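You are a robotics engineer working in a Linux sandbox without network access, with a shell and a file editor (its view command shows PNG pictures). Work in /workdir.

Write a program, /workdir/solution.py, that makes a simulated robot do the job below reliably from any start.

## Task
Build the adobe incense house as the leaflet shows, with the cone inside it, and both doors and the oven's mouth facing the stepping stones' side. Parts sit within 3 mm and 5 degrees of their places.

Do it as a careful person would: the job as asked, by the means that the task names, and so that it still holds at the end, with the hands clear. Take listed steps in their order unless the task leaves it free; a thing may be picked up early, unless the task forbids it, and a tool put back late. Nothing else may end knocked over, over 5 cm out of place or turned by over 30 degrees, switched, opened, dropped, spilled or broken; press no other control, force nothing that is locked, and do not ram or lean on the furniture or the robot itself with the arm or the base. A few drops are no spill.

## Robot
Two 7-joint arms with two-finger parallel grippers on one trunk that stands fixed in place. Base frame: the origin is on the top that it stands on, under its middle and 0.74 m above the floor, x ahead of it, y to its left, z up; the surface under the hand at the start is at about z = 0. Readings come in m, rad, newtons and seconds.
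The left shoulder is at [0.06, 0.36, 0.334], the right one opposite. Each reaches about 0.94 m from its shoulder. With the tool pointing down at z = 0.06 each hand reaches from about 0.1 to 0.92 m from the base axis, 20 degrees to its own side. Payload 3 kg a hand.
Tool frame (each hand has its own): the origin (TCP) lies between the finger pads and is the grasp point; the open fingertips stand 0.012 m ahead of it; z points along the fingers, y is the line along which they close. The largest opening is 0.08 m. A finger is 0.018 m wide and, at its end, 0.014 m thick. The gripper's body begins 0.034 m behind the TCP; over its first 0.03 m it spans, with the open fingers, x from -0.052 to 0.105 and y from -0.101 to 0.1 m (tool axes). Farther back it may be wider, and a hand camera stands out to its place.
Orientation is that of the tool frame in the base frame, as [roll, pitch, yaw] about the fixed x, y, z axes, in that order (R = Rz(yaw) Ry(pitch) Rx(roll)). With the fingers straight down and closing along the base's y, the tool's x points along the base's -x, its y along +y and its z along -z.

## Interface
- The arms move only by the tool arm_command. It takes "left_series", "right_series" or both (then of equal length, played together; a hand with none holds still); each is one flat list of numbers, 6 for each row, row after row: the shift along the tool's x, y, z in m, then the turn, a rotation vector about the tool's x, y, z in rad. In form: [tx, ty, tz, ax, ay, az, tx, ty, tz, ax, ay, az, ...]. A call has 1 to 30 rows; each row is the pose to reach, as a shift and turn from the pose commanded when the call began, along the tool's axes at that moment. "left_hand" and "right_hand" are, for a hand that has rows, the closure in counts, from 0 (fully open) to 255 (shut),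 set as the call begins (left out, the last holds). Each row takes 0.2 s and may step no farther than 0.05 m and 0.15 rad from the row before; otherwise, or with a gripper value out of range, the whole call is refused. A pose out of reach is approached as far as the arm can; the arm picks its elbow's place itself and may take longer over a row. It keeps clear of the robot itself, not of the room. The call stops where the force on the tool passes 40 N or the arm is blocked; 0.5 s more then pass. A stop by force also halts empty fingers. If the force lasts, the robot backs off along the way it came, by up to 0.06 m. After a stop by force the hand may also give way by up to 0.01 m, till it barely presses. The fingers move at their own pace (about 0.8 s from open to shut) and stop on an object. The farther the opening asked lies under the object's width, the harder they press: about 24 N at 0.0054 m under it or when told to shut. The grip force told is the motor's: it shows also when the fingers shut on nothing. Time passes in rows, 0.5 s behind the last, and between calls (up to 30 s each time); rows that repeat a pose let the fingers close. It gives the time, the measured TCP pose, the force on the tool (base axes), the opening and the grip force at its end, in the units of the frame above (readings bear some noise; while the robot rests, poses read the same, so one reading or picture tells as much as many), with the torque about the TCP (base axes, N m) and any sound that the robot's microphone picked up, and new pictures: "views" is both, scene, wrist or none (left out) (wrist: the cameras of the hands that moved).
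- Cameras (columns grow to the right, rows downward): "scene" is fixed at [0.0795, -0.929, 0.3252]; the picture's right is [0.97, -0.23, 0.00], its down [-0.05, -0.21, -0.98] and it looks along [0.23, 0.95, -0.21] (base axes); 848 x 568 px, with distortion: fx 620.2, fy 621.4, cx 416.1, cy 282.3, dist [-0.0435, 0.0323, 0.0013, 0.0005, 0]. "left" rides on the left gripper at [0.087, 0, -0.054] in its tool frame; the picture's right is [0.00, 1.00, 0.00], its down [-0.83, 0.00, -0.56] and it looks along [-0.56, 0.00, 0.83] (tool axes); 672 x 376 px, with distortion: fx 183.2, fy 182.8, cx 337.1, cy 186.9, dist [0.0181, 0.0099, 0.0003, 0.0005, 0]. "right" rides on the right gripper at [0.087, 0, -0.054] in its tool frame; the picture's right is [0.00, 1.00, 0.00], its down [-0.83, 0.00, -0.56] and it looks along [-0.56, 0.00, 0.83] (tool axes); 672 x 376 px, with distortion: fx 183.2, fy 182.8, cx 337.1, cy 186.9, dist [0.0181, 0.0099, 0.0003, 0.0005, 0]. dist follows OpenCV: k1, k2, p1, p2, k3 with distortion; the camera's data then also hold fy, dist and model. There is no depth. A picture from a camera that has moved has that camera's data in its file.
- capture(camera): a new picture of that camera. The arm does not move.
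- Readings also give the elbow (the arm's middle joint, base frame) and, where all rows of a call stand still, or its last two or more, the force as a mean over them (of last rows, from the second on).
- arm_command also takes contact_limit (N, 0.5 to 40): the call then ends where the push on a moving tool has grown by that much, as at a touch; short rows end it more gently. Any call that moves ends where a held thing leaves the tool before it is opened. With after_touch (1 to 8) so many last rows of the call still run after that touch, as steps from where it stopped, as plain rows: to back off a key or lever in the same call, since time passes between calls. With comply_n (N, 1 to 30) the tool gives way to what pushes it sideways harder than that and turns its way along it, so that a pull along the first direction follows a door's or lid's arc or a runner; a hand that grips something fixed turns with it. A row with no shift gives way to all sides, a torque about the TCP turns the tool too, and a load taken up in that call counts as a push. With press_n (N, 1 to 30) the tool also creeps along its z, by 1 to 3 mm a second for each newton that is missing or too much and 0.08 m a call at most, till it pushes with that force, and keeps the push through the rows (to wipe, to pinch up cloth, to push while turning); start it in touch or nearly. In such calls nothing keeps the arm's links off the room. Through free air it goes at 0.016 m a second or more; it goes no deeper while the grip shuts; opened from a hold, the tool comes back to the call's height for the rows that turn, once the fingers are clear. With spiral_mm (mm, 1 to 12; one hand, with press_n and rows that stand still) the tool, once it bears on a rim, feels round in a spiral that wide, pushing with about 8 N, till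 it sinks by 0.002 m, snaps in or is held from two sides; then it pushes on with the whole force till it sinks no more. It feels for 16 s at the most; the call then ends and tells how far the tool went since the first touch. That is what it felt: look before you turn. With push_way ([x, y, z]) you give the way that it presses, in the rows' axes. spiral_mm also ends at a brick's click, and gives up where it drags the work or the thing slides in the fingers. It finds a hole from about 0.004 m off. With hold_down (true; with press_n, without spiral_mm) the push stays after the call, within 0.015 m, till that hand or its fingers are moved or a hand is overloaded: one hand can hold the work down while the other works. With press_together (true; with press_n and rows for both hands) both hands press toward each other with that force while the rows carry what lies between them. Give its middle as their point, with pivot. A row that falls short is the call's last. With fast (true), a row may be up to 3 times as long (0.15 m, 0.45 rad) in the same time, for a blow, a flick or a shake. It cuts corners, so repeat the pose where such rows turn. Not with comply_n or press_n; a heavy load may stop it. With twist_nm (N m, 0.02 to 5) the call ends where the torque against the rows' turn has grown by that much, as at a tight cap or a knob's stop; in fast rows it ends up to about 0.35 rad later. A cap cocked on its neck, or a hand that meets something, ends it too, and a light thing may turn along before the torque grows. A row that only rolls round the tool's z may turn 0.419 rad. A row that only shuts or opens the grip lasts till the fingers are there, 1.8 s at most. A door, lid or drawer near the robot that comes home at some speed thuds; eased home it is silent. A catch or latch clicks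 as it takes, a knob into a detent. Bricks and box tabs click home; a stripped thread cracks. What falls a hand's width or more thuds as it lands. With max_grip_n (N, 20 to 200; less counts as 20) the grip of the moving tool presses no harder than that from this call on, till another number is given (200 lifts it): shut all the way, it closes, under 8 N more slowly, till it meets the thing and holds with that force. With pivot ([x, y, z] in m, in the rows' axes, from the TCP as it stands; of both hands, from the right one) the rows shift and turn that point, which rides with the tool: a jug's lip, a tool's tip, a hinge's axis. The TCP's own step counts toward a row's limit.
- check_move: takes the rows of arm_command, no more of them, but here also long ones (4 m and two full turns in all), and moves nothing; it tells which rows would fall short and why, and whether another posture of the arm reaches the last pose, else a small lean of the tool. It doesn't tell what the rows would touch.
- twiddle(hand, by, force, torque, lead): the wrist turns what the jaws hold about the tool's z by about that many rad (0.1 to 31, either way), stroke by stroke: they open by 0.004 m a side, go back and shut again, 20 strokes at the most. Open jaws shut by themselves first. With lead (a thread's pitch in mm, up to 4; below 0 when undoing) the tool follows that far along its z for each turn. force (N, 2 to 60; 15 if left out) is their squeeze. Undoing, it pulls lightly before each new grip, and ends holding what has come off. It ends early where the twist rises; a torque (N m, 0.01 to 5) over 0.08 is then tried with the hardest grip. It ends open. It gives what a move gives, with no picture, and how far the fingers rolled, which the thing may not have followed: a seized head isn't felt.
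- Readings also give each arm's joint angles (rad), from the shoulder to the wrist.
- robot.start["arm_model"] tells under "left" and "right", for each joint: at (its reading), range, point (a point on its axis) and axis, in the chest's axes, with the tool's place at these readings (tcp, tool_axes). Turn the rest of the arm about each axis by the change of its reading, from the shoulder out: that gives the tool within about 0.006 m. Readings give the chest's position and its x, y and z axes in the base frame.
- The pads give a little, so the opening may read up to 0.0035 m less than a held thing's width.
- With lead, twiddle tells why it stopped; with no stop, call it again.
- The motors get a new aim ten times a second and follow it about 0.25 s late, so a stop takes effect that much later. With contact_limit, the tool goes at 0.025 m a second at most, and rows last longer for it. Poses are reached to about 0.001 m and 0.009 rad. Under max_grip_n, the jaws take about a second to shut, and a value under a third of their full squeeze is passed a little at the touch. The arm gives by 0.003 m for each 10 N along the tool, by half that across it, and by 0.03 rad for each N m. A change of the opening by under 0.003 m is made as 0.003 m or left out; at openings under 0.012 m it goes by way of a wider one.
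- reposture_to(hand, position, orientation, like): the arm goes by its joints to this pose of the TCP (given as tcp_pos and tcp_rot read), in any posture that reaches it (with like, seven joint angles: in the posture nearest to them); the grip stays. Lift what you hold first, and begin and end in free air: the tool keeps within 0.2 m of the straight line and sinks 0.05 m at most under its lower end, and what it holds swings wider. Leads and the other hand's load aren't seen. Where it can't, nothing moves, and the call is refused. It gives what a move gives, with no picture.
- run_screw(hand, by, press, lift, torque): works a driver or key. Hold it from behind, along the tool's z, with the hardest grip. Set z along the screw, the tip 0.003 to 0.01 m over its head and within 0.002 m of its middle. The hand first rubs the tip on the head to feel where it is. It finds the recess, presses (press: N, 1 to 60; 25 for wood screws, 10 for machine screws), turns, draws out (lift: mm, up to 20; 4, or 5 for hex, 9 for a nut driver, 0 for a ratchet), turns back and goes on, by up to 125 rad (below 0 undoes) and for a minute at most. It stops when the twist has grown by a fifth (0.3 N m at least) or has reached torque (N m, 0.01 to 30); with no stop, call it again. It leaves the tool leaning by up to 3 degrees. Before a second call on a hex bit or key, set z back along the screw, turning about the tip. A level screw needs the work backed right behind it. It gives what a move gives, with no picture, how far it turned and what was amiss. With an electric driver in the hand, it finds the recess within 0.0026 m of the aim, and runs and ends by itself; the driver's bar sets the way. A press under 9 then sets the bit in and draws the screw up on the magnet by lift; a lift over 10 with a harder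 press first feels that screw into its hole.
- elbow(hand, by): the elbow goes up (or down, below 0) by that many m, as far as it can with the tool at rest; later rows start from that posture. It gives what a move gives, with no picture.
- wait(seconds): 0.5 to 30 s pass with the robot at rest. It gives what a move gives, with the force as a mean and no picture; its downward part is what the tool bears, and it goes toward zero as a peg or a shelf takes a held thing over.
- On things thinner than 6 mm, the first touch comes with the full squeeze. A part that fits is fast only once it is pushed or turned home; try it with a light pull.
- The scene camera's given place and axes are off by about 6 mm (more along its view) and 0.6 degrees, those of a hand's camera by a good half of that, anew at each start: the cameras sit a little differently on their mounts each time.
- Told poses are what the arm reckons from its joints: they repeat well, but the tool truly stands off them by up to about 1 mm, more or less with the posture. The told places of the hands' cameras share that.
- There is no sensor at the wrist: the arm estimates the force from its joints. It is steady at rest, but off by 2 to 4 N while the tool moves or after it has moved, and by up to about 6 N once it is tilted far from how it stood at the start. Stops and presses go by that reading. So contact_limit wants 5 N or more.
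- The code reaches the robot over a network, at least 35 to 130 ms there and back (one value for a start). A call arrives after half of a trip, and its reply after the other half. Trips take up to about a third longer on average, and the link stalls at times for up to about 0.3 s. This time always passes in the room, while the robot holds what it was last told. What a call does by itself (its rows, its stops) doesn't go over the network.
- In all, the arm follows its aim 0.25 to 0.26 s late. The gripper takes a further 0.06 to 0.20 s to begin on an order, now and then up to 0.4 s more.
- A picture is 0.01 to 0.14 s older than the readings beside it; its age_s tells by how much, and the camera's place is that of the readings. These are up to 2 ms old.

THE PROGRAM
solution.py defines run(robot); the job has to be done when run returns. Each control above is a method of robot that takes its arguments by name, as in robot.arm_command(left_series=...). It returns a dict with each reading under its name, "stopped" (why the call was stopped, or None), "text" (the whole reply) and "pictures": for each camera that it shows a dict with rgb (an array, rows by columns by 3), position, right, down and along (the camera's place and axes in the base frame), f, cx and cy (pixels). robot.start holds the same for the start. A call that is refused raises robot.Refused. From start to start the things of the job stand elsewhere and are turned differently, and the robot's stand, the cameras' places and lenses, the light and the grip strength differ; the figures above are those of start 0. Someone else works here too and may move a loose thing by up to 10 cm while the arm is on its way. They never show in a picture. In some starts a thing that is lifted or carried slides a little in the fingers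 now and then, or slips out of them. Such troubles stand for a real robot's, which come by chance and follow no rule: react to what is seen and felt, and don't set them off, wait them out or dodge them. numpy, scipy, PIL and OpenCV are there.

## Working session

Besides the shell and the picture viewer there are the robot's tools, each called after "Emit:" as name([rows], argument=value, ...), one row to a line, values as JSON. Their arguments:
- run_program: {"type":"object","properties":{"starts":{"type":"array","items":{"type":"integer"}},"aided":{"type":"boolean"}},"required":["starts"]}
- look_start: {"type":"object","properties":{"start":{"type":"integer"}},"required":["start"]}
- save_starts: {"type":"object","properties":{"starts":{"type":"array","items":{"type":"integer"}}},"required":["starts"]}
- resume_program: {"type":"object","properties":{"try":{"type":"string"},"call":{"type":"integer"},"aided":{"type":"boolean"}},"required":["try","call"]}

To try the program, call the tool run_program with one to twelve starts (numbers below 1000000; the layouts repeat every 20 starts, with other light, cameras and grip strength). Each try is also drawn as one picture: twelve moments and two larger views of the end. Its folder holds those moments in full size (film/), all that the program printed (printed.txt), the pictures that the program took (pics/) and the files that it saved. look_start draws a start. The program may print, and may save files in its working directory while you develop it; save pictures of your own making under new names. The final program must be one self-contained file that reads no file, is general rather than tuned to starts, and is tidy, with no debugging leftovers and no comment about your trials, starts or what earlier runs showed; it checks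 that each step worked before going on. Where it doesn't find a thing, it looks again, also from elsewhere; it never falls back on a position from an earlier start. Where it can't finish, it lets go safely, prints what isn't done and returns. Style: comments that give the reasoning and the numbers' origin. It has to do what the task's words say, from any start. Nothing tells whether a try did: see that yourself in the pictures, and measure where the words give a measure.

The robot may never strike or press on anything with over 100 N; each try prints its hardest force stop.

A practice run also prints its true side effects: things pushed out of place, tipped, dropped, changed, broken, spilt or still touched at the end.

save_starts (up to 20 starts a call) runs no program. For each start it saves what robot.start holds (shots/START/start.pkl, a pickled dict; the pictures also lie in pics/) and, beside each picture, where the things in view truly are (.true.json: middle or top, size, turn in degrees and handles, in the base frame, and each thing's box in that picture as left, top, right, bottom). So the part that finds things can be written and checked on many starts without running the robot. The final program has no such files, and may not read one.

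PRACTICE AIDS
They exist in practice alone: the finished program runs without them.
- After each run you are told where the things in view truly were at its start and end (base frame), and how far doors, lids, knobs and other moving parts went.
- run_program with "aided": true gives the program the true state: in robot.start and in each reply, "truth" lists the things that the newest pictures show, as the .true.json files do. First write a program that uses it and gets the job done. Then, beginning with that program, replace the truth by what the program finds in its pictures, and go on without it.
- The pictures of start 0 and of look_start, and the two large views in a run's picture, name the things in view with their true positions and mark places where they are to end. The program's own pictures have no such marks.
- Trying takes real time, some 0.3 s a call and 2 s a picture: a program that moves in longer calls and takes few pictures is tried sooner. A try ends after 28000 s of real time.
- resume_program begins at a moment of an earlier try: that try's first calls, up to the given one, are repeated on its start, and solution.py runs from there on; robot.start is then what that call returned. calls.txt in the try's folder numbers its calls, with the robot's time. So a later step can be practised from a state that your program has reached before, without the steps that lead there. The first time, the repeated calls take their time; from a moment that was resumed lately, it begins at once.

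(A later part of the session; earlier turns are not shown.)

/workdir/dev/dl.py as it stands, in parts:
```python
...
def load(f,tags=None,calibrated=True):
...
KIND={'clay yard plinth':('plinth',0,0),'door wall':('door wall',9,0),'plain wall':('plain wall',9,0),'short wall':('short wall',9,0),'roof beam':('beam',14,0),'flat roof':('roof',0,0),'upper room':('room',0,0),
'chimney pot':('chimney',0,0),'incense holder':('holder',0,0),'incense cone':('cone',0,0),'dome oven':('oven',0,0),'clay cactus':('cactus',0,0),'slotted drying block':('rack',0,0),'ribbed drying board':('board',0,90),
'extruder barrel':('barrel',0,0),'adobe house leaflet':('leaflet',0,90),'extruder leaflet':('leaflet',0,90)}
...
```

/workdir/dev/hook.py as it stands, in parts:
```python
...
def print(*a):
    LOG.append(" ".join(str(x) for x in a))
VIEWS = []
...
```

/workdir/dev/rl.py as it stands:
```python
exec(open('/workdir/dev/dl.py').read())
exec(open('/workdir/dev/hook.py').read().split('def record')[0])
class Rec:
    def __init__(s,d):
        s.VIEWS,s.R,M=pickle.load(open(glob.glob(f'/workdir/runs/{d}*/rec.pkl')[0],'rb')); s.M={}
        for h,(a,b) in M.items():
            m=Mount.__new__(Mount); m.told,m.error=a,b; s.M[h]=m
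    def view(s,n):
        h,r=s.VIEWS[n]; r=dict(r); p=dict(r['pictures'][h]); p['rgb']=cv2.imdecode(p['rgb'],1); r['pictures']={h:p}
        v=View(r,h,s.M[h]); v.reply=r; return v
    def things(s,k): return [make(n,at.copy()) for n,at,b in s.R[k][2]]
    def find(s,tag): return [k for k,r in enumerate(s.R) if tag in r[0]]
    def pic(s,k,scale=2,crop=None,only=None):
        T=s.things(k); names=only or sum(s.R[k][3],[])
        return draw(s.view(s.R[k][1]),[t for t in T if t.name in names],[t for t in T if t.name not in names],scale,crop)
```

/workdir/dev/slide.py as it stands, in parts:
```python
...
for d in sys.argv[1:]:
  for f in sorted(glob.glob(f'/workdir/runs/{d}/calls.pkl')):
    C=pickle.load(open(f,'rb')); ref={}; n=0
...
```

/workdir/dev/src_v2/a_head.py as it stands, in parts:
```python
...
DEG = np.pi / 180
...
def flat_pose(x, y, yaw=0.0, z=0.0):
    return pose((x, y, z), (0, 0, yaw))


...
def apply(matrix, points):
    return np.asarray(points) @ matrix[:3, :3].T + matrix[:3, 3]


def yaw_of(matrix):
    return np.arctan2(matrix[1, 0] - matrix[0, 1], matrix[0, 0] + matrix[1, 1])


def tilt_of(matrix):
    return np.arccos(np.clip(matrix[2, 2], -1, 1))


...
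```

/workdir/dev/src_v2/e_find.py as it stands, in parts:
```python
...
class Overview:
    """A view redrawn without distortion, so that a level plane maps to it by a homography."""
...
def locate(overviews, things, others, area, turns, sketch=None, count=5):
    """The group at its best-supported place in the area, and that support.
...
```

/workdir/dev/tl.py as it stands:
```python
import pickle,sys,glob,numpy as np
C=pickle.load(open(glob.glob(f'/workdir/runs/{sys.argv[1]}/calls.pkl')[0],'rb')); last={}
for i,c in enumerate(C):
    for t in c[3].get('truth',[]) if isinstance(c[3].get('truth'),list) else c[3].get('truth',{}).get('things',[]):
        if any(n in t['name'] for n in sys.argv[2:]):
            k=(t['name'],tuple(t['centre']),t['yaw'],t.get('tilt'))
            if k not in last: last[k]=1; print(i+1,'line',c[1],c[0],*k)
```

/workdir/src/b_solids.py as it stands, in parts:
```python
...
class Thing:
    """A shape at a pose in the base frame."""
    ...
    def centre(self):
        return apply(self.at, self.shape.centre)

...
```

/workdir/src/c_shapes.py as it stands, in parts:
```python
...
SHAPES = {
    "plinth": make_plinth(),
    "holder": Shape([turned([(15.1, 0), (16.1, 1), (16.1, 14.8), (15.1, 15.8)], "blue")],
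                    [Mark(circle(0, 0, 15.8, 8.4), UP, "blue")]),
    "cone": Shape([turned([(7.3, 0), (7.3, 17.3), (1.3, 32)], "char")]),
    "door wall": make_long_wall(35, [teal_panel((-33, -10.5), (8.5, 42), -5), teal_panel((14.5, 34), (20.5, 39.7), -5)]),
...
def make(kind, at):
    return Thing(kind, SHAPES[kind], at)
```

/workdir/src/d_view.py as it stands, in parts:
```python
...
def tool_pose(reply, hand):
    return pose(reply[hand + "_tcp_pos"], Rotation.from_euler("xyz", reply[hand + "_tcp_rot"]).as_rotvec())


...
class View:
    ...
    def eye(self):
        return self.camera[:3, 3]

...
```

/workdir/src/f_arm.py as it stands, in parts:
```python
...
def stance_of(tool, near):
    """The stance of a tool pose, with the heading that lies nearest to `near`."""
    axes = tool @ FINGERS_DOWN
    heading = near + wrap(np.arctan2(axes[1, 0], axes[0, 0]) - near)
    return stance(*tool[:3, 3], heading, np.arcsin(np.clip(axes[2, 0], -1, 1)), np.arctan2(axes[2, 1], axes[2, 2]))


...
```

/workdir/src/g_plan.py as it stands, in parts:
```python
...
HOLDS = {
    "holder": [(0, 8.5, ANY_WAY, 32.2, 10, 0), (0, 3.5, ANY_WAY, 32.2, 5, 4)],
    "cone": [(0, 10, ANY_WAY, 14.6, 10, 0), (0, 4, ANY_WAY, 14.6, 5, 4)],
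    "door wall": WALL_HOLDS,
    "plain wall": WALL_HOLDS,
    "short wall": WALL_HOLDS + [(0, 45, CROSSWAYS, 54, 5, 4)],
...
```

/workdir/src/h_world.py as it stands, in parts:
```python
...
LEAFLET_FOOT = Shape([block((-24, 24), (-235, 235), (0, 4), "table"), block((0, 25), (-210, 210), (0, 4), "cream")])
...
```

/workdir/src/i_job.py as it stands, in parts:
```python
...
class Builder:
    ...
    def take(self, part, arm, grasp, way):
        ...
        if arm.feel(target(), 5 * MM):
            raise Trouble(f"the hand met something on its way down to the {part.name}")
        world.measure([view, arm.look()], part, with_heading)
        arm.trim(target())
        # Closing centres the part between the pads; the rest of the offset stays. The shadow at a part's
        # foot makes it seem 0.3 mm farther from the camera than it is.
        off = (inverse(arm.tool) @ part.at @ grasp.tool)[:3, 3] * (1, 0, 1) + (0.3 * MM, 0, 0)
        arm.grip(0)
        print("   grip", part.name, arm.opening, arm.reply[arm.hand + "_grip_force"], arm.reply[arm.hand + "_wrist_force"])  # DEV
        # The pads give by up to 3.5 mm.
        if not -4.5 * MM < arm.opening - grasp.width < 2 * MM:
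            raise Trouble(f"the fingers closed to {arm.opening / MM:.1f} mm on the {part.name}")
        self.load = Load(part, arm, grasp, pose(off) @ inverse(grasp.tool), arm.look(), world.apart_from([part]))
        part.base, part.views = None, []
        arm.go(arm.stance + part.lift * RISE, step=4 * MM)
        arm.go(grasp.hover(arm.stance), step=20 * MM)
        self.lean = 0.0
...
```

```bash
cd /workdir; for d in runs/020_* runs/015_*; do echo $d $(grep "search leaflet" $d/log.txt | head -2 | awk '{print $3,$4,$5,$9}'); done; python3 - <<'E'
import pickle,glob
for f in sorted(glob.glob('/workdir/runs/020_*/calls.pkl')):
    C=pickle.load(open(f,'rb')); S=set()
    for c in C[:120]:
        T=c[3].get('truth'); T=T if isinstance(T,list) or T is None else T['things']
        for t in T or []:
            if 'leaflet' in t['name']: S.add((t['name'],tuple(t['centre']),t['yaw'],tuple(t.get('size',()))))
    print(f.split('/')[-2],S)
E
```

```text
runs/020_start40 0.82 [485.3 -47.9 3.1] 0.45 [489.0 -430.8 -0.0]
runs/020_start42 0.81 [430.4 -236.0 2.8] 0.36 [346.5 -161.3 -6.1]
runs/020_start49 0.88 [538.5 -86.9 -2.3] 0.27 [348.6 -308.5 -15.0]
runs/020_start50 0.74 [545.9 21.9 -0.5] 0.46 [539.9 -454.4 0.4]
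runs/020_start53 0.88 [527.8 -75.6 -0.0] 0.23 [378.8 -298.8 -14.7]
runs/020_start59 0.80 [505.6 -13.3 0.7] 0.20 [410.4 -318.0 15.6]
runs/015_start1 0.82 [543.0 33.5 -1.3] 0.38 [534.0 -377.4 2.3]
runs/015_start3 0.90 [540.7 -116.7 1.0] 0.27 [369.7 -303.5 -12.0]
runs/015_start4 0.86 [492.5 -4.3 0.4] 0.90 [488.0 -624.4 -0.1]
runs/015_start5 0.87 [537.7 -3.3 -2.0] 0.39 [540.5 -371.4 0.2]
runs/015_start7 0.91 [538.8 -80.5 0.1] 0.38 [400.6 -302.9 16.1]
runs/015_start8 0.87 [521.7 -57.9 5.7] 0.55 [539.7 -472.5 0.2]
020_start40 {('adobe house leaflet', (0.581, -0.042, 0.133), -87.0, (0.42, 0.193, 0.265)), ('extruder leaflet', (0.584, -0.675, 0.133), -90.0, (0.42, 0.193, 0.265))}
020_start42 {('adobe house leaflet', (0.526, -0.23, 0.133), -87.0, (0.42, 0.193, 0.265)), ('extruder leaflet', (0.534, -0.775, 0.133), -90.0, (0.42, 0.193, 0.265))}
020_start49 {('extruder leaflet', (0.634, -0.725, 0.133), -90.0, (0.42, 0.193, 0.265)), ('adobe house leaflet', (0.633, -0.091, 0.133), -92.0, (0.42, 0.193, 0.265))}
020_start50 {('adobe house leaflet', (0.64, 0.01, 0.133), -91.0, (0.42, 0.193, 0.265)), ('extruder leaflet', (0.634, -0.625, 0.133), -90.0, (0.42, 0.193, 0.265))}
020_start53 {('adobe house leaflet', (0.622, -0.075, 0.133), -90.0, (0.42, 0.193, 0.265)), ('extruder leaflet', (0.634, -0.725, 0.133), -90.0, (0.42, 0.193, 0.265))}
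020_start59 {('extruder leaflet', (0.634, -0.625, 0.133), -90.0, (0.42, 0.193, 0.265)), ('adobe house leaflet', (0.6, -0.013, 0.133), -89.0, (0.42, 0.193, 0.265))}
```

```bash
cd /workdir; cat dev/dl.py dev/mkcache.py; cat dev/t17.py; cat dev/t31.py; ls shots | head -30; ls runs/009_start21 runs/020_start40 | head -40
```

```text
import os,glob,pickle,sys,json,time
for f in sorted(glob.glob('/workdir/src/*.py')): exec(compile(open(f).read(),f,'exec'))
np.set_printoptions(precision=1,suppress=True,linewidth=200,floatmode="fixed",sign=" ")
def vec(T): return np.r_[T[:3,3]*1000,Rotation.from_matrix(T[:3,:3]).as_rotvec()/DEG]
def draw(view,things,others=(),scale=2,crop=None,gain=1.2,edges=True):
    im=cv2.resize(np.clip(view.rgb[...,::-1]*float(gain),0,255).astype('uint8'),None,fx=scale,fy=scale,interpolation=cv2.INTER_CUBIC)
    allp=[]
    for t in things:
        o=visible_outline(view,t,[u for u in list(things)+list(others) if u is not t])
        if not len(o[0]): continue
        px=view.project(apply(t.at,o[0])); n,tg,w=measure_edges(view,t,o,2); allp.append(px)
        for p,q,ww in zip(px,tg,w):
            ok=ww>0 and np.linalg.norm(p-q)<1.3
            cv2.circle(im,tuple(int(round(v*16)) for v in (p+0.5)*scale-0.5),10 if scale<3 else 16,(0,255,0) if ok else (255,0,255),-1,cv2.LINE_AA,4)
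    if crop:
        c=np.vstack(allp) if allp else np.array([[336,188.]]); c=(c.min(0)+c.max(0))/2*scale
        im=cv2.getRectSubPix(im,crop,tuple(np.round(c)+0.5))
    return im
def sheet(ims,n,name='/workdir/pics/a.png'):
    ims=list(ims)+[np.zeros_like(ims[0])]*(-len(ims)%n)
    cv2.imwrite(name,np.vstack([np.hstack(ims[k:k+n]) for k in range(0,len(ims),n)]))
def truth_of(L):
    T={}
    for l in L:
        for t in l[2].get('truth',[]): T[(t['name'],tuple(t['centre']))]=t
    return list(T.values())
MS=np.r_[[5*MM]*3,[0.5*DEG]*3]; SS=np.r_[[0.3*MM]*3,[0.05*DEG]*3]
def calibrate_log(L,M=None,verbose=False):
    t=[t for t in truth_of(L) if 'plinth' in t['name']][0]
    M={h:Mount([r for _,hh,r in L if hh==h and h in r['pictures']][0],h) for h in SIDE}; out={}
    for h in SIDE:
        V=[View(r,hh,M[hh]) for tag,hh,r in L if tag in('calib','clay yard plinth') and hh==h and hh in r['pictures']]
        P=Thing('plinth',PLINTH,flat_pose(*t['centre'][:2],t['yaw']*DEG))
        fr=Freedom([P],P.at,(0.01,0.01,0.0007),(0.15*DEG,0.15*DEG,0.1)); fit(V,[fr],reaches=(16,12,8,6,4,3,2,2),mount_spread=MS)
        out[h]=(V,P,fr)
        if verbose: print(h,vec(M[h].error),fr.total*([1000]*3+[57.3]*3),fr.seen,round(fr.support,2))
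    return M,out
def ortho(v,T,o,ex,ey,ur,vr,res,grid=5,gain=1.3):
    us=np.arange(ur[0],ur[1],res); vs=np.arange(vr[1],vr[0],-res)
    u,w=np.meshgrid(us,vs); P=np.array(o)+u[...,None]*np.array(ex)+w[...,None]*np.array(ey)
    uv=v.project(apply(T,P*MM)).astype('f'); im=cv2.remap(np.ascontiguousarray(v.rgb[...,::-1]),uv[...,0],uv[...,1],cv2.INTER_CUBIC)
    im=np.clip(im*gain,0,255).astype('uint8'); ov=im.copy()
    for g in np.arange(np.ceil(ur[0]/grid),ur[1]/grid)*grid:
        x=int(round((g-ur[0])/res)); cv2.line(ov,(x,0),(x,im.shape[0]),(255,255,0) if g%10==0 else (128,128,128),1)
    for g in np.arange(np.ceil(vr[0]/grid),vr[1]/grid)*grid:
        y=int(round((vr[1]-g)/res)); cv2.line(ov,(0,y),(im.shape[1],y),(255,255,0) if g%10==0 else (128,128,128),1)
    im=cv2.addWeighted(im,0.75,ov,0.25,0)
    for g in np.arange(np.ceil(ur[0]/10),ur[1]/10)*10: cv2.putText(im,f'{g:.0f}',(int((g-ur[0])/res)+1,10),0,0.35,(0,255,255))
    for g in np.arange(np.ceil(vr[0]/10),vr[1]/10)*10: cv2.putText(im,f'{g:.0f}',(0,int((vr[1]-g)/res)-1),0,0.35,(0,255,255))
    return im
def tpose(t,z=0): return flat_pose(*t['centre'][:2],t['yaw']*DEG,z)
X_,Y_,Z_=np.eye(3)
def load(f,tags=None,calibrated=True):
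    C=pickle.load(open('/workdir/dev/cache.pkl','rb')); L=pickle.load(open(f,'rb'))
    M={h:Mount([r for _,hh,r in L if hh==h and h in r['pictures']][0],h) for h in SIDE}
    if calibrated:
        for h in M: M[h].error=C[f][0][h]
    V=[]
    for tag,h,r in L:
        if h in r['pictures'] and (tags is None or tag in tags):
            v=View(r,h,M[h]); v.tag=tag; V.append(v)
    return V,C[f][1]
LOGS=sorted(glob.glob('runs/00[789]_*/log.pkl'))
KIND={'clay yard plinth':('plinth',0,0),'door wall':('door wall',9,0),'plain wall':('plain wall',9,0),'short wall':('short wall',9,0),'roof beam':('beam',14,0),'flat roof':('roof',0,0),'upper room':('room',0,0),
'chimney pot':('chimney',0,0),'incense holder':('holder',0,0),'incense cone':('cone',0,0),'dome oven':('oven',0,0),'clay cactus':('cactus',0,0),'slotted drying block':('rack',0,0),'ribbed drying board':('board',0,90),
'extruder barrel':('barrel',0,0),'adobe house leaflet':('leaflet',0,90),'extruder leaflet':('leaflet',0,90)}
def scene(T):
    S=[]
    for t in T:
        if t['name'] in KIND:
            k,z,a=KIND[t['name']]; at=tpose(t,z*MM)@flat_pose(0,0,a*DEG)
            S.append(make(k,at@flat_pose(-0.0965,0) if k=='leaflet' else at))
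    return S
PLINTH=SHAPES['plinth']
# calibrated views of every survey log, cached
exec(open('/workdir/dev/dl.py').read())
import os
C={}
for f in sorted(glob.glob('runs/00[6789]_*/log.pkl')):
    L=pickle.load(open(f,'rb')); M,_=calibrate_log(L)
    C[f]=({h:M[h].error for h in M},truth_of(L))
    print(f[5:-8],[vec(M[h].error).round(1).tolist() for h in M],len(C[f][1]))
pickle.dump(C,open('dev/cache.pkl','wb'))
exec(open('/workdir/dev/dl.py').read())
exec(open('/workdir/dev/hook.py').read().split('def record')[0])
exec(open('/workdir/dev/plan_dry.py').read())
class R:
    class Refused(Exception): pass
    def check_move(s,**k): return {}
LAY=pickle.load(open('dev/layouts.pkl','rb'))
for st in map(int,sys.argv[1:]):
    r=R(); r.start=pickle.load(open(f'shots/{st}/start.pkl','rb')); arms=[Arm(r,h) for h in SIDE]
    for a in arms:
        t=tool_at(a.home); a.reply=dict(a.reply); a.reply[a.hand+'_tcp_pos']=t[:3,3]; a.reply[a.hand+'_tcp_rot']=Rotation.from_matrix(t[:3,:3]).as_euler('xyz')
    print('==',st); t0=time.time(); dry(r,LAY[st],arms); print(round(time.time()-t0),'s',flush=True)
exec(open('/workdir/dev/dl.py').read())
LAY=pickle.load(open('dev/layouts.pkl','rb'))
ims=[]
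for st in map(int,sys.argv[1:]):
    im=np.full((620,440,3),255,np.uint8)
    def P(p): return np.c_[(p[:,0]+0.08)*550,(0.56-p[:,1])*550].astype(np.int32)
    for t in scene(LAY[st])+BODY:
        for pc in t.shape.pieces:
            cv2.polylines(im,[cv2.convexHull(P(apply(t.at,pc.points)))],True,(0,0,0) if t.name not in('robot',) else (150,150,150),1)
        if t.name not in('robot','beam','short wall','plain wall'): cv2.putText(im,t.name[:4],tuple(map(int,P(t.centre[None])[0]+(8,-8))),0,0.4,(255,0,0))
    cv2.putText(im,str(st),(5,20),0,0.7,(0,0,255)); ims.append(im)
sheet(ims,4)
0
1
10
11
12
13
14
15
16
17
18
19
2
3
4
5
6
7
8
9
runs/009_start21:
calls.txt
film
film.png
log.pkl
pics
printed.txt
solution.py

runs/020_start40:
calls.pkl
calls.txt
film
film.png
log.txt
pics
printed.txt
rec.pkl
solution.py
```

```bash
cd /workdir; export OMP_NUM_THREADS=1; cat > dev/err.py <<'E'
# estimate minus truth of the held part against the plinth, at each 'house' record; in the hand's heading frame (x along heading)
exec(open('/workdir/dev/dl.py').read())
NAME={v[0]:k for k,v in KIND.items()}
rows=[]
for d in sys.argv[1:]:
  for f in sorted(glob.glob(f'/workdir/runs/{d}/calls.pkl')):
    C=pickle.load(open(f,'rb')); VIEWS,R,M=pickle.load(open(f.replace('calls','rec'),'rb'))
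    caps=[c for c in C if c[0]=='capture']; seen=set()
    for tag,n,items,_ in R:
        h,r=VIEWS[n]
        if tag!='house' or r[h+'_grip_force']<5: continue
        T=caps[n][3]['truth']; T=T if isinstance(T,list) else T['things']
        tool=tool_pose(r,h); P=[a for k,a,b in items if k=='plinth'][0]
        k,at=min([(k,a) for k,a,b in items if b is None and k in HOLDS],key=lambda x:np.linalg.norm(apply(x[1],SHAPES[x[0]].centre)-tool[:3,3]))
        t=[t for t in T if t['name']==NAME[k]]; tp=[t for t in T if 'plinth' in t['name']]
        if not t or not tp: continue
        t=min(t,key=lambda t:np.linalg.norm(np.array(t['centre'])-tool[:3,3]))
        e=(apply(at,SHAPES[k].centre)-apply(P,(0,0,0.007)))-(np.array(t['centre'])-tp[0]['centre']); ep=apply(P,(0,0,0.007))-tp[0]['centre']
        s=stance_of(tool,0); Rm=flat_pose(0,0,-s[3])[:3,:3]
        key=(k,round(s[0],2),round(s[1],2))
        if key in seen and not os.environ.get('ALL'): continue
        seen.add(key)
        print(f.split('/')[-2],f'#{n:<4}{k:11}{h:6} pitch {s[4]/DEG:4.0f} err',Rm@e*1000,'plinth',Rm@ep*1000,f"tilt {tilt_of(at)/DEG:.0f}/{t['tilt']}")
E
python3 dev/err.py '020_*'; python3 - <<'E'
import pickle
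L=pickle.load(open('/workdir/dev/layouts.pkl','rb'))
S=set()
for k in L:
    for t in L[k]:
        if 'leaflet' in t['name'] and 'adobe' not in t['name']: S.add((t['name'],tuple(t['centre'][:2])))
print(sorted(S))
E
```

```text
020_start40 #21  holder     right  pitch   30 err [-3.6 -0.4 -0.2] plinth [ 0.8  0.2  0.1] tilt 0/0
020_start40 #29  holder     right  pitch   18 err [-4.3 -0.5  0.3] plinth [ 0.8  0.5  0.2] tilt 0/4
020_start40 #42  holder     left   pitch    0 err [ 0.0  0.1  0.9] plinth [ 0.7 -0.5  0.1] tilt 0/1
020_start40 #48  cone       left   pitch  -18 err [-0.1  0.5 -0.4] plinth [ 1.3 -0.1  0.2] tilt 0/1
020_start40 #54  door wall  right  pitch   -0 err [-0.0  0.4  0.1] plinth [-0.1  0.3  0.3] tilt 0/1
020_start40 #60  plain wall right  pitch   -0 err [ 0.8 -0.4  0.5] plinth [-0.1  0.5  0.1] tilt 1/1
020_start40 #61  plain wall right  pitch   -0 err [ 0.3 -0.4  0.2] plinth [-0.0  0.4  0.4] tilt 0/0
020_start40 #66  short wall right  pitch    0 err [ 0.3  0.1 -0.1] plinth [ 0.2  0.2  0.1] tilt 0/1
020_start40 #68  short wall right  pitch    0 err [-0.9 -0.7 -1.1] plinth [ 0.5  0.2  0.5] tilt 1/1
020_start40 #74  short wall right  pitch   -0 err [ 0.5 -0.0  0.3] plinth [ 0.8  0.2  0.0] tilt 2/0
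020_start40 #78  short wall right  pitch   -2 err [ 0.6 -0.0  0.1] plinth [ 0.8  0.0 -0.6] tilt 0/2
020_start40 #109 beam       left   pitch    0 err [ 0.4 -0.4  0.4] plinth [-0.5  0.1 -0.6] tilt 0/0
020_start40 #115 beam       left   pitch    0 err [ 0.2  0.2  1.6] plinth [-0.8 -0.0  0.0] tilt 2/0
020_start40 #122 beam       left   pitch    0 err [ 0.1  0.1  1.1] plinth [-0.8 -0.2  0.1] tilt 1/0
020_start42 #21  holder     right  pitch  -12 err [ 0.5 -0.6 -0.1] plinth [ 0.6  0.2  0.5] tilt 0/0
020_start42 #22  holder     right  pitch  -12 err [ 0.3 -0.2 -0.6] plinth [ 0.7  0.1  0.5] tilt 0/0
020_start42 #27  cone       left   pitch   -0 err [ 1.9 -0.5  0.6] plinth [-0.2  0.5 -0.2] tilt 0/0
020_start42 #28  cone       left   pitch    0 err [ 1.2 -0.5  0.2] plinth [-0.2  0.7 -0.1] tilt 0/0
020_start42 #33  door wall  left   pitch   -0 err [ 0.2 -0.3  1.6] plinth [ 0.0 -0.5 -0.3] tilt 0/0
020_start42 #39  plain wall left   pitch    0 err [-0.1  0.8  1.0] plinth [ 0.3 -0.6 -0.7] tilt 0/0
020_start42 #45  short wall left   pitch   -0 err [ 4.0 -0.2  0.6] plinth [ 0.2 -0.1 -0.1] tilt 2/0
020_start42 #65  short wall left   pitch   -0 err [-0.1  0.0  0.7] plinth [ 0.4 -0.3 -0.7] tilt 2/0
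020_start49 #35  holder     right  pitch   -0 err [-0.8 -0.9  0.4] plinth [ 0.3  0.6 -0.2] tilt 0/0
020_start49 #41  cone       left   pitch   -0 err [-0.5  0.5 -0.2] plinth [-0.3 -0.3 -0.1] tilt 0/0
020_start49 #47  door wall  left   pitch    0 err [ 0.1 -0.3  1.0] plinth [-0.1 -0.3  0.0] tilt 0/0
020_start49 #53  plain wall left   pitch   -0 err [ 0.6  0.5  0.8] plinth [ 0.1  0.0 -0.5] tilt 0/1
020_start49 #54  plain wall left   pitch   -0 err [-0.5  0.6  0.3] plinth [ 0.5  0.0 -0.5] tilt 1/1
020_start49 #59  short wall left   pitch    1 err [ 1.1  0.0  0.3] plinth [-0.3  0.1 -0.3] tilt 1/1
020_start49 #69  short wall left   pitch    1 err [ 2.5 -0.1 -0.9] plinth [-0.4 -0.1 -0.2] tilt 0/1
020_start49 #77  short wall left   pitch    0 err [ 0.5  0.2 -0.6] plinth [-0.1 -0.4  0.1] tilt 0/0
020_start49 #78  short wall left   pitch   -0 err [-0.2  0.1 -0.6] plinth [-0.3 -0.3 -0.1] tilt 0/0
020_start49 #85  beam       left   pitch    0 err [ 1.0  0.4  3.5] plinth [-0.5 -0.1  0.2] tilt 3/0
020_start49 #93  beam       left   pitch    0 err [ 0.0  0.9  2.6] plinth [-0.2 -0.6  0.4] tilt 3/0
020_start49 #110 beam       left   pitch   -0 err [ 0.3  0.8  0.1] plinth [-0.2 -0.2 -0.1] tilt 0/0
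020_start49 #116 roof       right  pitch    0 err [ 0.8 -0.2  0.2] plinth [-0.2  0.1  0.1] tilt 0/0
020_start49 #122 room       right  pitch   -0 err [ 0.1  0.4  0.5] plinth [-0.2 -0.2  0.6] tilt 0/0
020_start49 #129 chimney    right  pitch    0 err [ 0.7 -0.6 -0.4] plinth [-0.0  0.2  0.3] tilt 0/0
020_start49 #137 oven       left   pitch  -18 err [ 0.8 -0.5  1.3] plinth [ 0.1  0.1 -0.3] tilt 11/1
020_start49 #194 cactus     left   pitch    1 err [ 0.3  0.7 -0.5] plinth [-0.3 -0.4  0.5] tilt 1/1
020_start50 #21  holder     left   pitch   12 err [-0.3 -0.3 -0.0] plinth [ 0.3  1.0  0.3] tilt 0/0
020_start50 #22  holder     left   pitch   12 err [-0.3 -1.3  0.0] plinth [ 0.3  0.9  0.4] tilt 0/0
020_start50 #27  cone       right  pitch   -0 err [ 2.3 -0.2 -0.6] plinth [ 0.3  0.7  0.6] tilt 0/0
020_start50 #35  door wall  right  pitch    0 err [ 1.1  0.3 -0.5] plinth [-0.1  0.6  0.3] tilt 0/0
020_start50 #36  door wall  right  pitch   -0 err [ 0.7  0.2  0.1] plinth [ 0.0  0.7  0.6] tilt 0/0
020_start53 #21  holder     right  pitch    0 err [ 1.7 -0.2 -0.1] plinth [-0.1  0.4  0.4] tilt 0/1
020_start53 #27  cone       right  pitch    0 err [ 0.7 -0.5  0.0] plinth [-0.5  0.4  0.2] tilt 0/0
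020_start53 #33  door wall  right  pitch    0 err [ 0.2  0.5 -0.8] plinth [-0.4  0.4  0.2] tilt 0/1
020_start53 #39  plain wall right  pitch    0 err [ 1.5 -0.6 -0.3] plinth [-0.5  0.4 -0.0] tilt 0/1
020_start53 #45  short wall right  pitch    0 err [ 0.9 -0.6 -0.3] plinth [ 0.2  0.6 -0.0] tilt 1/1
020_start53 #54  short wall left   pitch    0 err [-0.2 -0.4  0.6] plinth [ 0.7  0.8 -0.3] tilt 0/0
020_start53 #62  beam       left   pitch    0 err [-0.8 -0.6  0.9] plinth [ 0.3  0.6  0.0] tilt 1/0
020_start53 #70  beam       left   pitch    0 err [-0.1 -0.4 -0.2] plinth [ 0.4  0.6 -0.0] tilt 0/1
020_start53 #71  beam       left   pitch    0 err [-0.5 -0.7  0.7] plinth [ 0.6  0.5  0.2] tilt 0/0
020_start53 #76  beam       left   pitch    0 err [ 0.6 -0.5  0.6] plinth [ 0.5  0.6 -0.0] tilt 0/1
020_start53 #82  roof       right  pitch   18 err [-1.0  0.4  0.1] plinth [ 0.2 -0.3  0.1] tilt 0/0
020_start53 #83  roof       right  pitch   18 err [-1.4 -0.1  0.8] plinth [ 0.5 -0.0  0.2] tilt 0/0
020_start53 #92  room       left   pitch    0 err [ 0.2  0.4  0.7] plinth [ 0.3 -0.3 -0.3] tilt 0/0
020_start53 #99  chimney    right  pitch    0 err [ 0.3 -0.0 -0.9] plinth [ 0.2  0.4  0.4] tilt 0/0
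020_start53 #107 oven       left   pitch  -12 err [ 0.7  0.1  0.4] plinth [ 0.2 -0.4  0.3] tilt 0/0
020_start53 #138 cactus     right  pitch    1 err [-2.1 -0.2  0.3] plinth [ 2.6  0.5 -0.4] tilt 1/1
020_start53 #139 cactus     right  pitch    0 err [-0.7 -0.1  0.2] plinth [ 0.6  0.3  0.6] tilt 0/0
020_start59 #21  holder     right  pitch   -0 err [-0.2 -0.5  0.3] plinth [-0.2  0.7  0.4] tilt 1/1
020_start59 #22  holder     right  pitch   -0 err [ 0.2 -0.2 -0.0] plinth [ 0.1  0.7  0.4] tilt 0/0
020_start59 #27  cone       right  pitch   -0 err [ 0.6  0.2 -0.6] plinth [-0.7  0.3  0.2] tilt 0/0
020_start59 #33  door wall  right  pitch   -0 err [ 0.3  0.3  0.0] plinth [-0.6  0.2  0.1] tilt 0/0
020_start59 #39  plain wall right  pitch   -0 err [-0.0 -0.1 -0.3] plinth [-0.7  0.3  0.0] tilt 0/0
020_start59 #45  short wall left   pitch   -0 err [ 0.5  0.5  0.3] plinth [ 0.6 -0.6 -0.1] tilt 0/0
020_start59 #54  short wall left   pitch   -0 err [-0.1 -0.4  0.5] plinth [ 0.2  0.3 -0.3] tilt 0/0
020_start59 #55  short wall left   pitch   -0 err [ 0.1 -0.4  0.3] plinth [-0.0  0.3 -0.2] tilt 0/0
020_start59 #62  beam       left   pitch   -0 err [-0.5  0.5  0.2] plinth [ 0.2 -0.8  0.0] tilt 0/0
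020_start59 #68  beam       left   pitch   -0 err [-0.0  0.6 -0.0] plinth [ 0.4 -0.9 -0.2] tilt 0/0
020_start59 #74  beam       left   pitch   -0 err [ 0.3 -0.7 -0.2] plinth [ 0.2  0.8  0.4] tilt 0/0
020_start59 #75  beam       left   pitch   -0 err [ 0.5 -0.2 -0.1] plinth [ 0.2  0.8  0.2] tilt 0/0
020_start59 #80  roof       left   pitch    0 err [-0.4 -0.3  0.2] plinth [ 1.2  0.2  0.5] tilt 0/0
[('extruder leaflet', (0.534, -0.775)), ('extruder leaflet', (0.534, -0.625)), ('extruder leaflet', (0.584, -0.675)), ('extruder leaflet', (0.584, -0.625)), ('extruder leaflet', (0.634, -0.625))]
```

```bash
cd /workdir; echo 49; grep -n -v "^     trim\|^   check:\|posture\|      call" runs/020_start49/log.txt | cut -c1-150 | awk -F: '($1>=226 && $1<=275) || ($1>=410 && $1<=440)'; echo 53;  grep -n -v "^     trim\|^   check:\|posture\|      call" runs/020_start53/log.txt | cut -c1-150 | awk -F: '($1>=346 && $1<=378) '; python3 dev/tl.py 020_start53 "plinth"
```

```text
49
226:     measure beam #82 | beam 91 0.77 [0.3 -0.2 -0.1 -0.0 -0.0 -0.3]
227:     feel [0.5 0.2 -0.0 -0.4 -0.1 -0.0] False [-2.8, 0.2, 0.3] 0.0198
228:     measure beam #83 | beam 246 0.92 [-0.1 -0.2 0.5 -0.0 0.0 0.1]
230:   grip beam 0.0091 29.9 [-3.4, 0.2, 0.6]
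231:     held 0.94 [0.1 0.1 0.6 -0.0 0.2 -0.3]
232:     track #85 134 0.84 px 2.9 1.4 [-0.8 -0.1 0.4 -0.0 3.3 0.1] MOVED [-0.8 -0.1 0.4 -0.0 3.3 0.1]
233:     house #85 | plinth 542 0.90 [0.2 0.6 0.0 0.1 -0.1 -0.0]
234:     guides  | door wall 96 0.82 [0.1 0.1 -0.0 -0.0 0.0 0.1] | plain wall 146 0.91 [0.1 0.1 -0.0 0.0 -0.0 -0.2]
235:     track #86 133 0.84 px 0.3 1.3 [-0.5 -0.0 0.2 0.0 0.6 0.1] MOVED [-0.5 -0.0 0.2 0.0 0.6 0.1]
236:     house #86 | plinth 548 0.89 [0.0 0.1 0.0 -0.1 -0.1 0.0]
237:     guides  | door wall 99 0.86 [0.1 -0.1 -0.0 -0.0 0.0 0.1] | plain wall 195 0.92 [0.1 0.0 0.0 0.0 0.0 -0.1]
238:     track #87 133 0.84 px 0.1 1.1 [-0.4 0.0 0.2 -0.0 -0.0 -0.0] 
239:     house #87 | plinth 537 0.90 [-0.1 0.1 -0.1 0.1 0.0 -0.1]
240:     guides  | door wall 98 0.84 [0.1 -0.1 -0.0 -0.0 0.0 0.0] | plain wall 198 0.93 [0.0 0.0 0.0 0.0 -0.0 -0.0]
241:     feel [0.3 0.2 0.0 0.0 0.1 -0.1] False [-1.4, 1.3, -1.9] 0.0091
242:     track #88 134 0.95 px 1.5 1.5 [0.5 -0.1 0.1 0.0 -2.4 0.1] MOVED [0.5 -0.1 0.1 0.0 -2.4 0.1]
243:     house #88 | plinth 580 0.86 [-0.3 0.2 -0.0 0.2 0.1 0.0]
244:     guides  | door wall 95 0.97 [0.2 0.1 -0.0 -0.0 0.0 0.1] | plain wall 224 0.84 [0.1 0.0 0.0 0.0 -0.0 0.0]
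247:     feel [-0.1 0.6 2.1 0.0 0.0 0.1] True [-1.9, -0.2, -0.8] 0.0091
248:   lowered left beam: 0.6 mm left (0, 0) 0.0
249:     house #89 | plinth 630 0.90 [0.5 -0.6 -0.1 -0.2 -0.3 0.1]
250:     seated #89 | beam 87 0.97 [0.5 -0.1 -0.0 -0.0 0.0 0.1]
251:   seated left beam: 1.3 mm 0.3 deg [1.2 0.1 0.4 0.2 -0.2 0.0]
253:== right beam 776.5
254:  plan beam left cost 3.4 [249.6 -283.9 26.8 -183.6 0.0 0.0] [227.2 -88.9 67.1 -159.5 0.2 0.2] 8 4 0.18
255:     measure beam #90 | beam 92 0.87 [0.2 -0.2 -0.2 -0.0 -0.0 -0.1]
256:     feel [0.0 -0.7 -0.6 0.0 -0.1 -0.1] False [0.3, -0.7, 0.0] 0.0201
257:     measure beam #91 | beam 247 0.94 [-0.1 -0.2 0.1 -0.0 -0.0 -0.0]
259:   grip beam 0.0091 30.2 [0.4, -0.3, -1.1]
260:     held 0.96 [-0.5 0.2 -0.6 0.0 0.2 -0.1]
261:     track #93 133 0.83 px 2.7 2.2 [-0.9 -0.1 0.3 -0.0 3.6 0.0] MOVED [-0.9 -0.1 0.3 -0.0 3.6 0.0]
262:     house #93 | plinth 649 0.92 [-0.6 -0.1 0.4 -0.1 0.1 -0.0]
263:     guides  | door wall 88 0.88 [0.1 0.1 -0.0 -0.0 0.0 0.2] | plain wall 127 0.92 [-0.0 0.0 -0.0 -0.0 -0.0 0.0]
264:     track #94 131 0.84 px 0.7 1.5 [-0.6 -0.0 0.3 0.0 0.7 0.0] MOVED [-0.6 -0.0 0.3 0.0 0.7 0.0]
265:     house #94 | plinth 652 0.92 [0.4 0.3 -0.1 0.2 -0.0 -0.0]
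266:     guides  | door wall 90 0.80 [0.1 0.1 -0.0 -0.0 0.0 0.1] | plain wall 177 0.94 [0.0 0.0 -0.0 0.0 -0.0 -0.0]
267:     track #95 128 0.87 px 0.1 1.9 [-0.6 -0.0 0.3 0.0 0.5 0.0] MOVED [-0.6 -0.0 0.3 0.0 0.5 0.0]
268:     house #95 | plinth 639 0.91 [-0.0 0.4 0.2 0.1 -0.0 -0.0]
269:     guides  | door wall 91 0.79 [0.0 0.0 -0.0 -0.0 0.0 0.1] | plain wall 161 0.94 [0.0 0.0 -0.0 0.0 0.0 -0.0]
270:     track #96 133 0.99 px 4.2 0.6 [0.3 0.1 0.2 0.0 -4.0 -0.0] MOVED [0.5 0.1 -0.2 0.0 -4.2 0.0]
271:     feel [-0.5 0.1 -0.5 0.1 0.5 -0.0] False [-2.1, 0.8, 0.0] 0.0091
272:     track #97 135 1.00 px 0.9 0.8 [0.3 0.0 0.4 0.0 -0.7 -0.0] 
273:     feel [0.1 -0.2 1.3 0.1 -0.3 0.1] False [-2.3, -0.2, 3.1] 0.0091
274:     measure beam #98 | beam 119 1.00 [1.2 -0.1 -0.0 0.0 0.0 0.1]
410:  heading oven 167 [323.6 -386.3 0.5 0.0 0.0 -169.4]
411:     measure oven #133 | oven 99 0.90 [-0.0 0.4 0.2 0.0 0.0 0.2]
413:  plan oven left cost 8.1 [323.8 -386.7 24.0 -229.3 -18.0 -0.0] [258.0 -158.2 31.1 -129.5 -18.1 0.1] 9 4 0.18
414:     measure oven #134 | oven 50 0.96 [-0.1 -0.8 0.0 0.0 -0.0 0.0]
415:     feel [-0.3 -0.1 -0.3 -0.1 0.2 -0.2] False [-2.1, -0.2, -1.7] 0.0619
416:     measure oven #135 | oven 134 0.90 [0.5 -0.2 0.7 0.0 -0.0 -0.0]
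418:   grip oven 0.0405 29.8 [-2.0, 0.1, -0.6]
419:     held 0.78 [0.5 -0.0 0.2 0.0 -10.1 -0.0]
420:     track #137 64 0.97 px 2.7 1.1 [0.6 -0.1 -0.3 0.0 5.8 -0.0] MOVED [-1.0 -0.0 -0.2 0.0 10.9 -0.0]
421:     house #137 | plinth 562 0.93 [0.2 -0.1 -0.7 0.3 0.3 -0.0]
422:     track #138 65 0.95 px 0.3 0.7 [0.4 0.0 0.2 0.0 -1.3 0.0] 
423:     feel [-0.8 -0.7 -0.1 -0.0 0.2 0.1] False [-1.9, -0.3, -2.1] 0.0405
424:     track #139 64 0.95 px 0.2 0.9 [0.1 0.0 0.4 -0.0 -2.3 0.0] 
426:     feel [-0.4 -0.1 6.2 -0.0 0.2 0.1] True [-2.7, -0.3, -0.1] 0.0405
427:Looking again: the oven met something above the table.
428:== dome oven 1279.7
431:  search leaflet 0.12 [365.3 -295.0 -0.2 0.0 -0.0 -8.7]
432:     track #146 65 0.95 px 0.4 0.8 [0.5 0.1 0.2 0.0 -1.5 0.0] 
433:     feel [0.7 -0.0 0.0 0.2 -0.3 0.0] False [-1.3, 0.7, -1.3] 0.0405
434:     track #147 65 0.91 px 0.2 0.6 [0.0 0.1 0.4 -0.1 -1.8 -0.0] 
436:     feel [0.5 0.3 5.5 -0.1 -0.3 -0.0] True [-0.4, 0.3, -2.1] 0.0405
437:Looking again: the oven met something above the table.
438:== dome oven 1344.9
53
346:     measure oven #103 | oven 90 0.86 [-1.5 1.7 -0.0 0.0 -0.0 -1.3]
348:  plan oven left cost 7.0 [429.3 -167.3 23.1 -14.5 -12.0 0.0] [248.5 -150.1 30.6 -151.2 -11.9 -0.1] 8 4 0.18
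349:     measure oven #104 | oven 51 0.94 [1.7 -2.5 0.0 -0.0 -0.0 -0.0]
350:     feel [-0.4 -0.0 -0.2 0.2 0.0 -0.1] False [-1.6, 1.1, 2.1] 0.0617
351:     measure oven #105 | oven 138 0.92 [-0.1 -0.1 0.4 -0.0 -0.0 -0.0]
353:   grip oven 0.0405 43.6 [-1.6, 1.4, 2.2]
354:     held 0.87 [-1.0 -0.0 0.1 -0.0 -1.1 -0.0]
355:     track #107 65 0.94 px 0.9 0.8 [0.4 -0.0 0.0 0.0 1.2 0.0] 
356:     house #107 | plinth 568 0.89 [0.0 -0.2 -0.1 0.3 0.3 -0.1]
357:     feel [0.3 -0.8 0.6 -0.1 0.0 0.2] False [-1.7, 1.1, 2.6] 0.0405
358:     track #108 64 0.98 px 1.0 0.8 [0.2 -0.0 0.1 -0.0 1.7 -0.0] MOVED [-0.4 -0.0 -0.1 -0.0 5.3 -0.0]
359:     house #108 | plinth 460 0.70 [0.5 -0.3 -0.5 0.3 -0.1 0.4]
362:     feel [-0.2 0.6 7.2 -0.1 0.1 0.1] True [-1.4, 0.5, 1.9] 0.0405
363:   lowered dome oven: 5.7 mm left (0, 0) 0.0
364:     track #109 63 0.97 px 0.1 0.8 [0.3 -0.0 0.3 -0.0 -2.5 -0.0] 
365:     house #109 | plinth 447 0.71 [0.2 0.1 -0.2 0.2 -0.0 -0.1]
368:     feel [0.3 0.6 7.4 -0.1 0.0 0.4] True [-2.4, 0.8, 1.8] 0.0405
369:   lowered dome oven: 5.9 mm left (0, 0) 0.0
370:     track #110 64 0.97 px 0.1 0.8 [0.3 -0.0 0.3 -0.0 -2.6 -0.0] 
371:     house #110 | plinth 457 0.74 [-0.0 0.5 0.4 -0.5 0.2 -0.3]
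374:     feel [-0.1 0.1 4.4 0.3 0.1 0.0] True [-2.0, 0.7, 2.5] 0.0405
375:   lowered dome oven: 2.9 mm left (-0.8, 0) 0.0
376:     track #111 36 1.00 px 0.1 1.0 [1.0 -0.0 0.0 -0.0 -2.7 0.0] 
377:     house #111 | plinth 430 0.69 [-0.1 -0.2 0.3 -0.3 0.0 0.2]
1 line 0 arm_command clay yard plinth (0.28, -0.084, 0.007) -91.0 0
431 line 245 arm_command clay yard plinth (0.28, -0.085, 0.007) -91.0 0
679 line 402 arm_command clay yard plinth (0.28, -0.086, 0.007) -91.0 0
```

```bash
cd /workdir; export OMP_NUM_THREADS=1; cp -r src dev/src_v3; cat > dev/t40.py <<'E'
# leaflet search on recorded first surveys
exec(open('/workdir/dev/rl.py').read())
for d in sys.argv[1:]:
    r=Rec(d); O=[Overview(r.view(n)) for n in range(18)]; found=[]
    out=[]
    for k in range(2):
        t=[make('leaflet',np.eye(4))]
        trial,s=locate(O,t,found,(0.35,0.62,-0.9,0.4),np.arange(-15,16,3)*DEG,[Thing("leaflet",LEAFLET_FOOT,np.eye(4))])
        out.append(f"{s:.2f} {(trial[0].centre[:2]*1000).round() if trial else None} {yaw_of(trial[0].at)/DEG:.1f}"); found+=trial
    C=pickle.load(open(glob.glob(f'/workdir/runs/{d}*/calls.pkl')[0],'rb')); S=set()
    for c in C[:120]:
        T=c[3].get('truth'); T=T if isinstance(T,list) or T is None else T['things']
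        S|={tuple(t['centre'][:2]) for t in T or [] if 'leaflet' in t['name']}
    print(d,out,S,flush=True)
E
python3 dev/t40.py 020_start40 020_start42 020_start49 020_start50 020_start53 020_start59 015_start1 015_start3 015_start5 015_start7 015_start8
```

```text
020_start40 ['0.82 [582.0 -43.0] 3.1', '0.94 [ 585.0 -674.0] 0.1'] {(0.581, -0.042), (0.584, -0.675)}
020_start42 ['0.81 [ 527.0 -231.0] 2.8', '0.86 [ 534.0 -776.0] -0.0'] {(0.526, -0.23), (0.534, -0.775)}
020_start49 ['0.88 [635.0 -91.0] -2.3', '0.83 [ 637.0 -724.0] 0.0'] {(0.634, -0.725), (0.633, -0.091)}
020_start50 ['0.90 [ 636.0 -624.0] 0.2', '0.74 [ 642.0   21.0] -0.5'] {(0.634, -0.625), (0.64, 0.01)}
020_start53 ['0.88 [624.0 -76.0] -0.0', '0.62 [ 635.0 -610.0] -0.0'] {(0.634, -0.725), (0.622, -0.075)}
020_start59 ['0.80 [602.0 -12.0] 0.7', '0.88 [ 635.0 -625.0] -0.1'] {(0.6, -0.013), (0.634, -0.625)}
015_start1 ['0.82 [ 639.0   31.0] -1.3', '0.92 [ 637.0 -624.0] 0.1'] {(0.634, -0.625), (0.639, 0.032)}
015_start3 ['0.90 [ 637.0 -115.0] 1.0', '0.89 [ 637.0 -725.0] 0.0'] {(0.634, -0.725), (0.635, -0.114)}
015_start5 ['0.87 [634.0  -7.0] -2.0', '0.92 [ 637.0 -624.0] 0.4'] {(0.632, -0.008), (0.634, -0.625)}
015_start7 ['0.91 [635.0 -80.0] 0.1', '0.84 [ 635.0 -724.0] -0.1'] {(0.634, -0.725), (0.634, -0.08)}
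015_start8 ['0.78 [619.0 -57.0] 5.7', '0.91 [ 636.0 -624.0] 0.1'] {(0.617, -0.048), (0.634, -0.625)}
```

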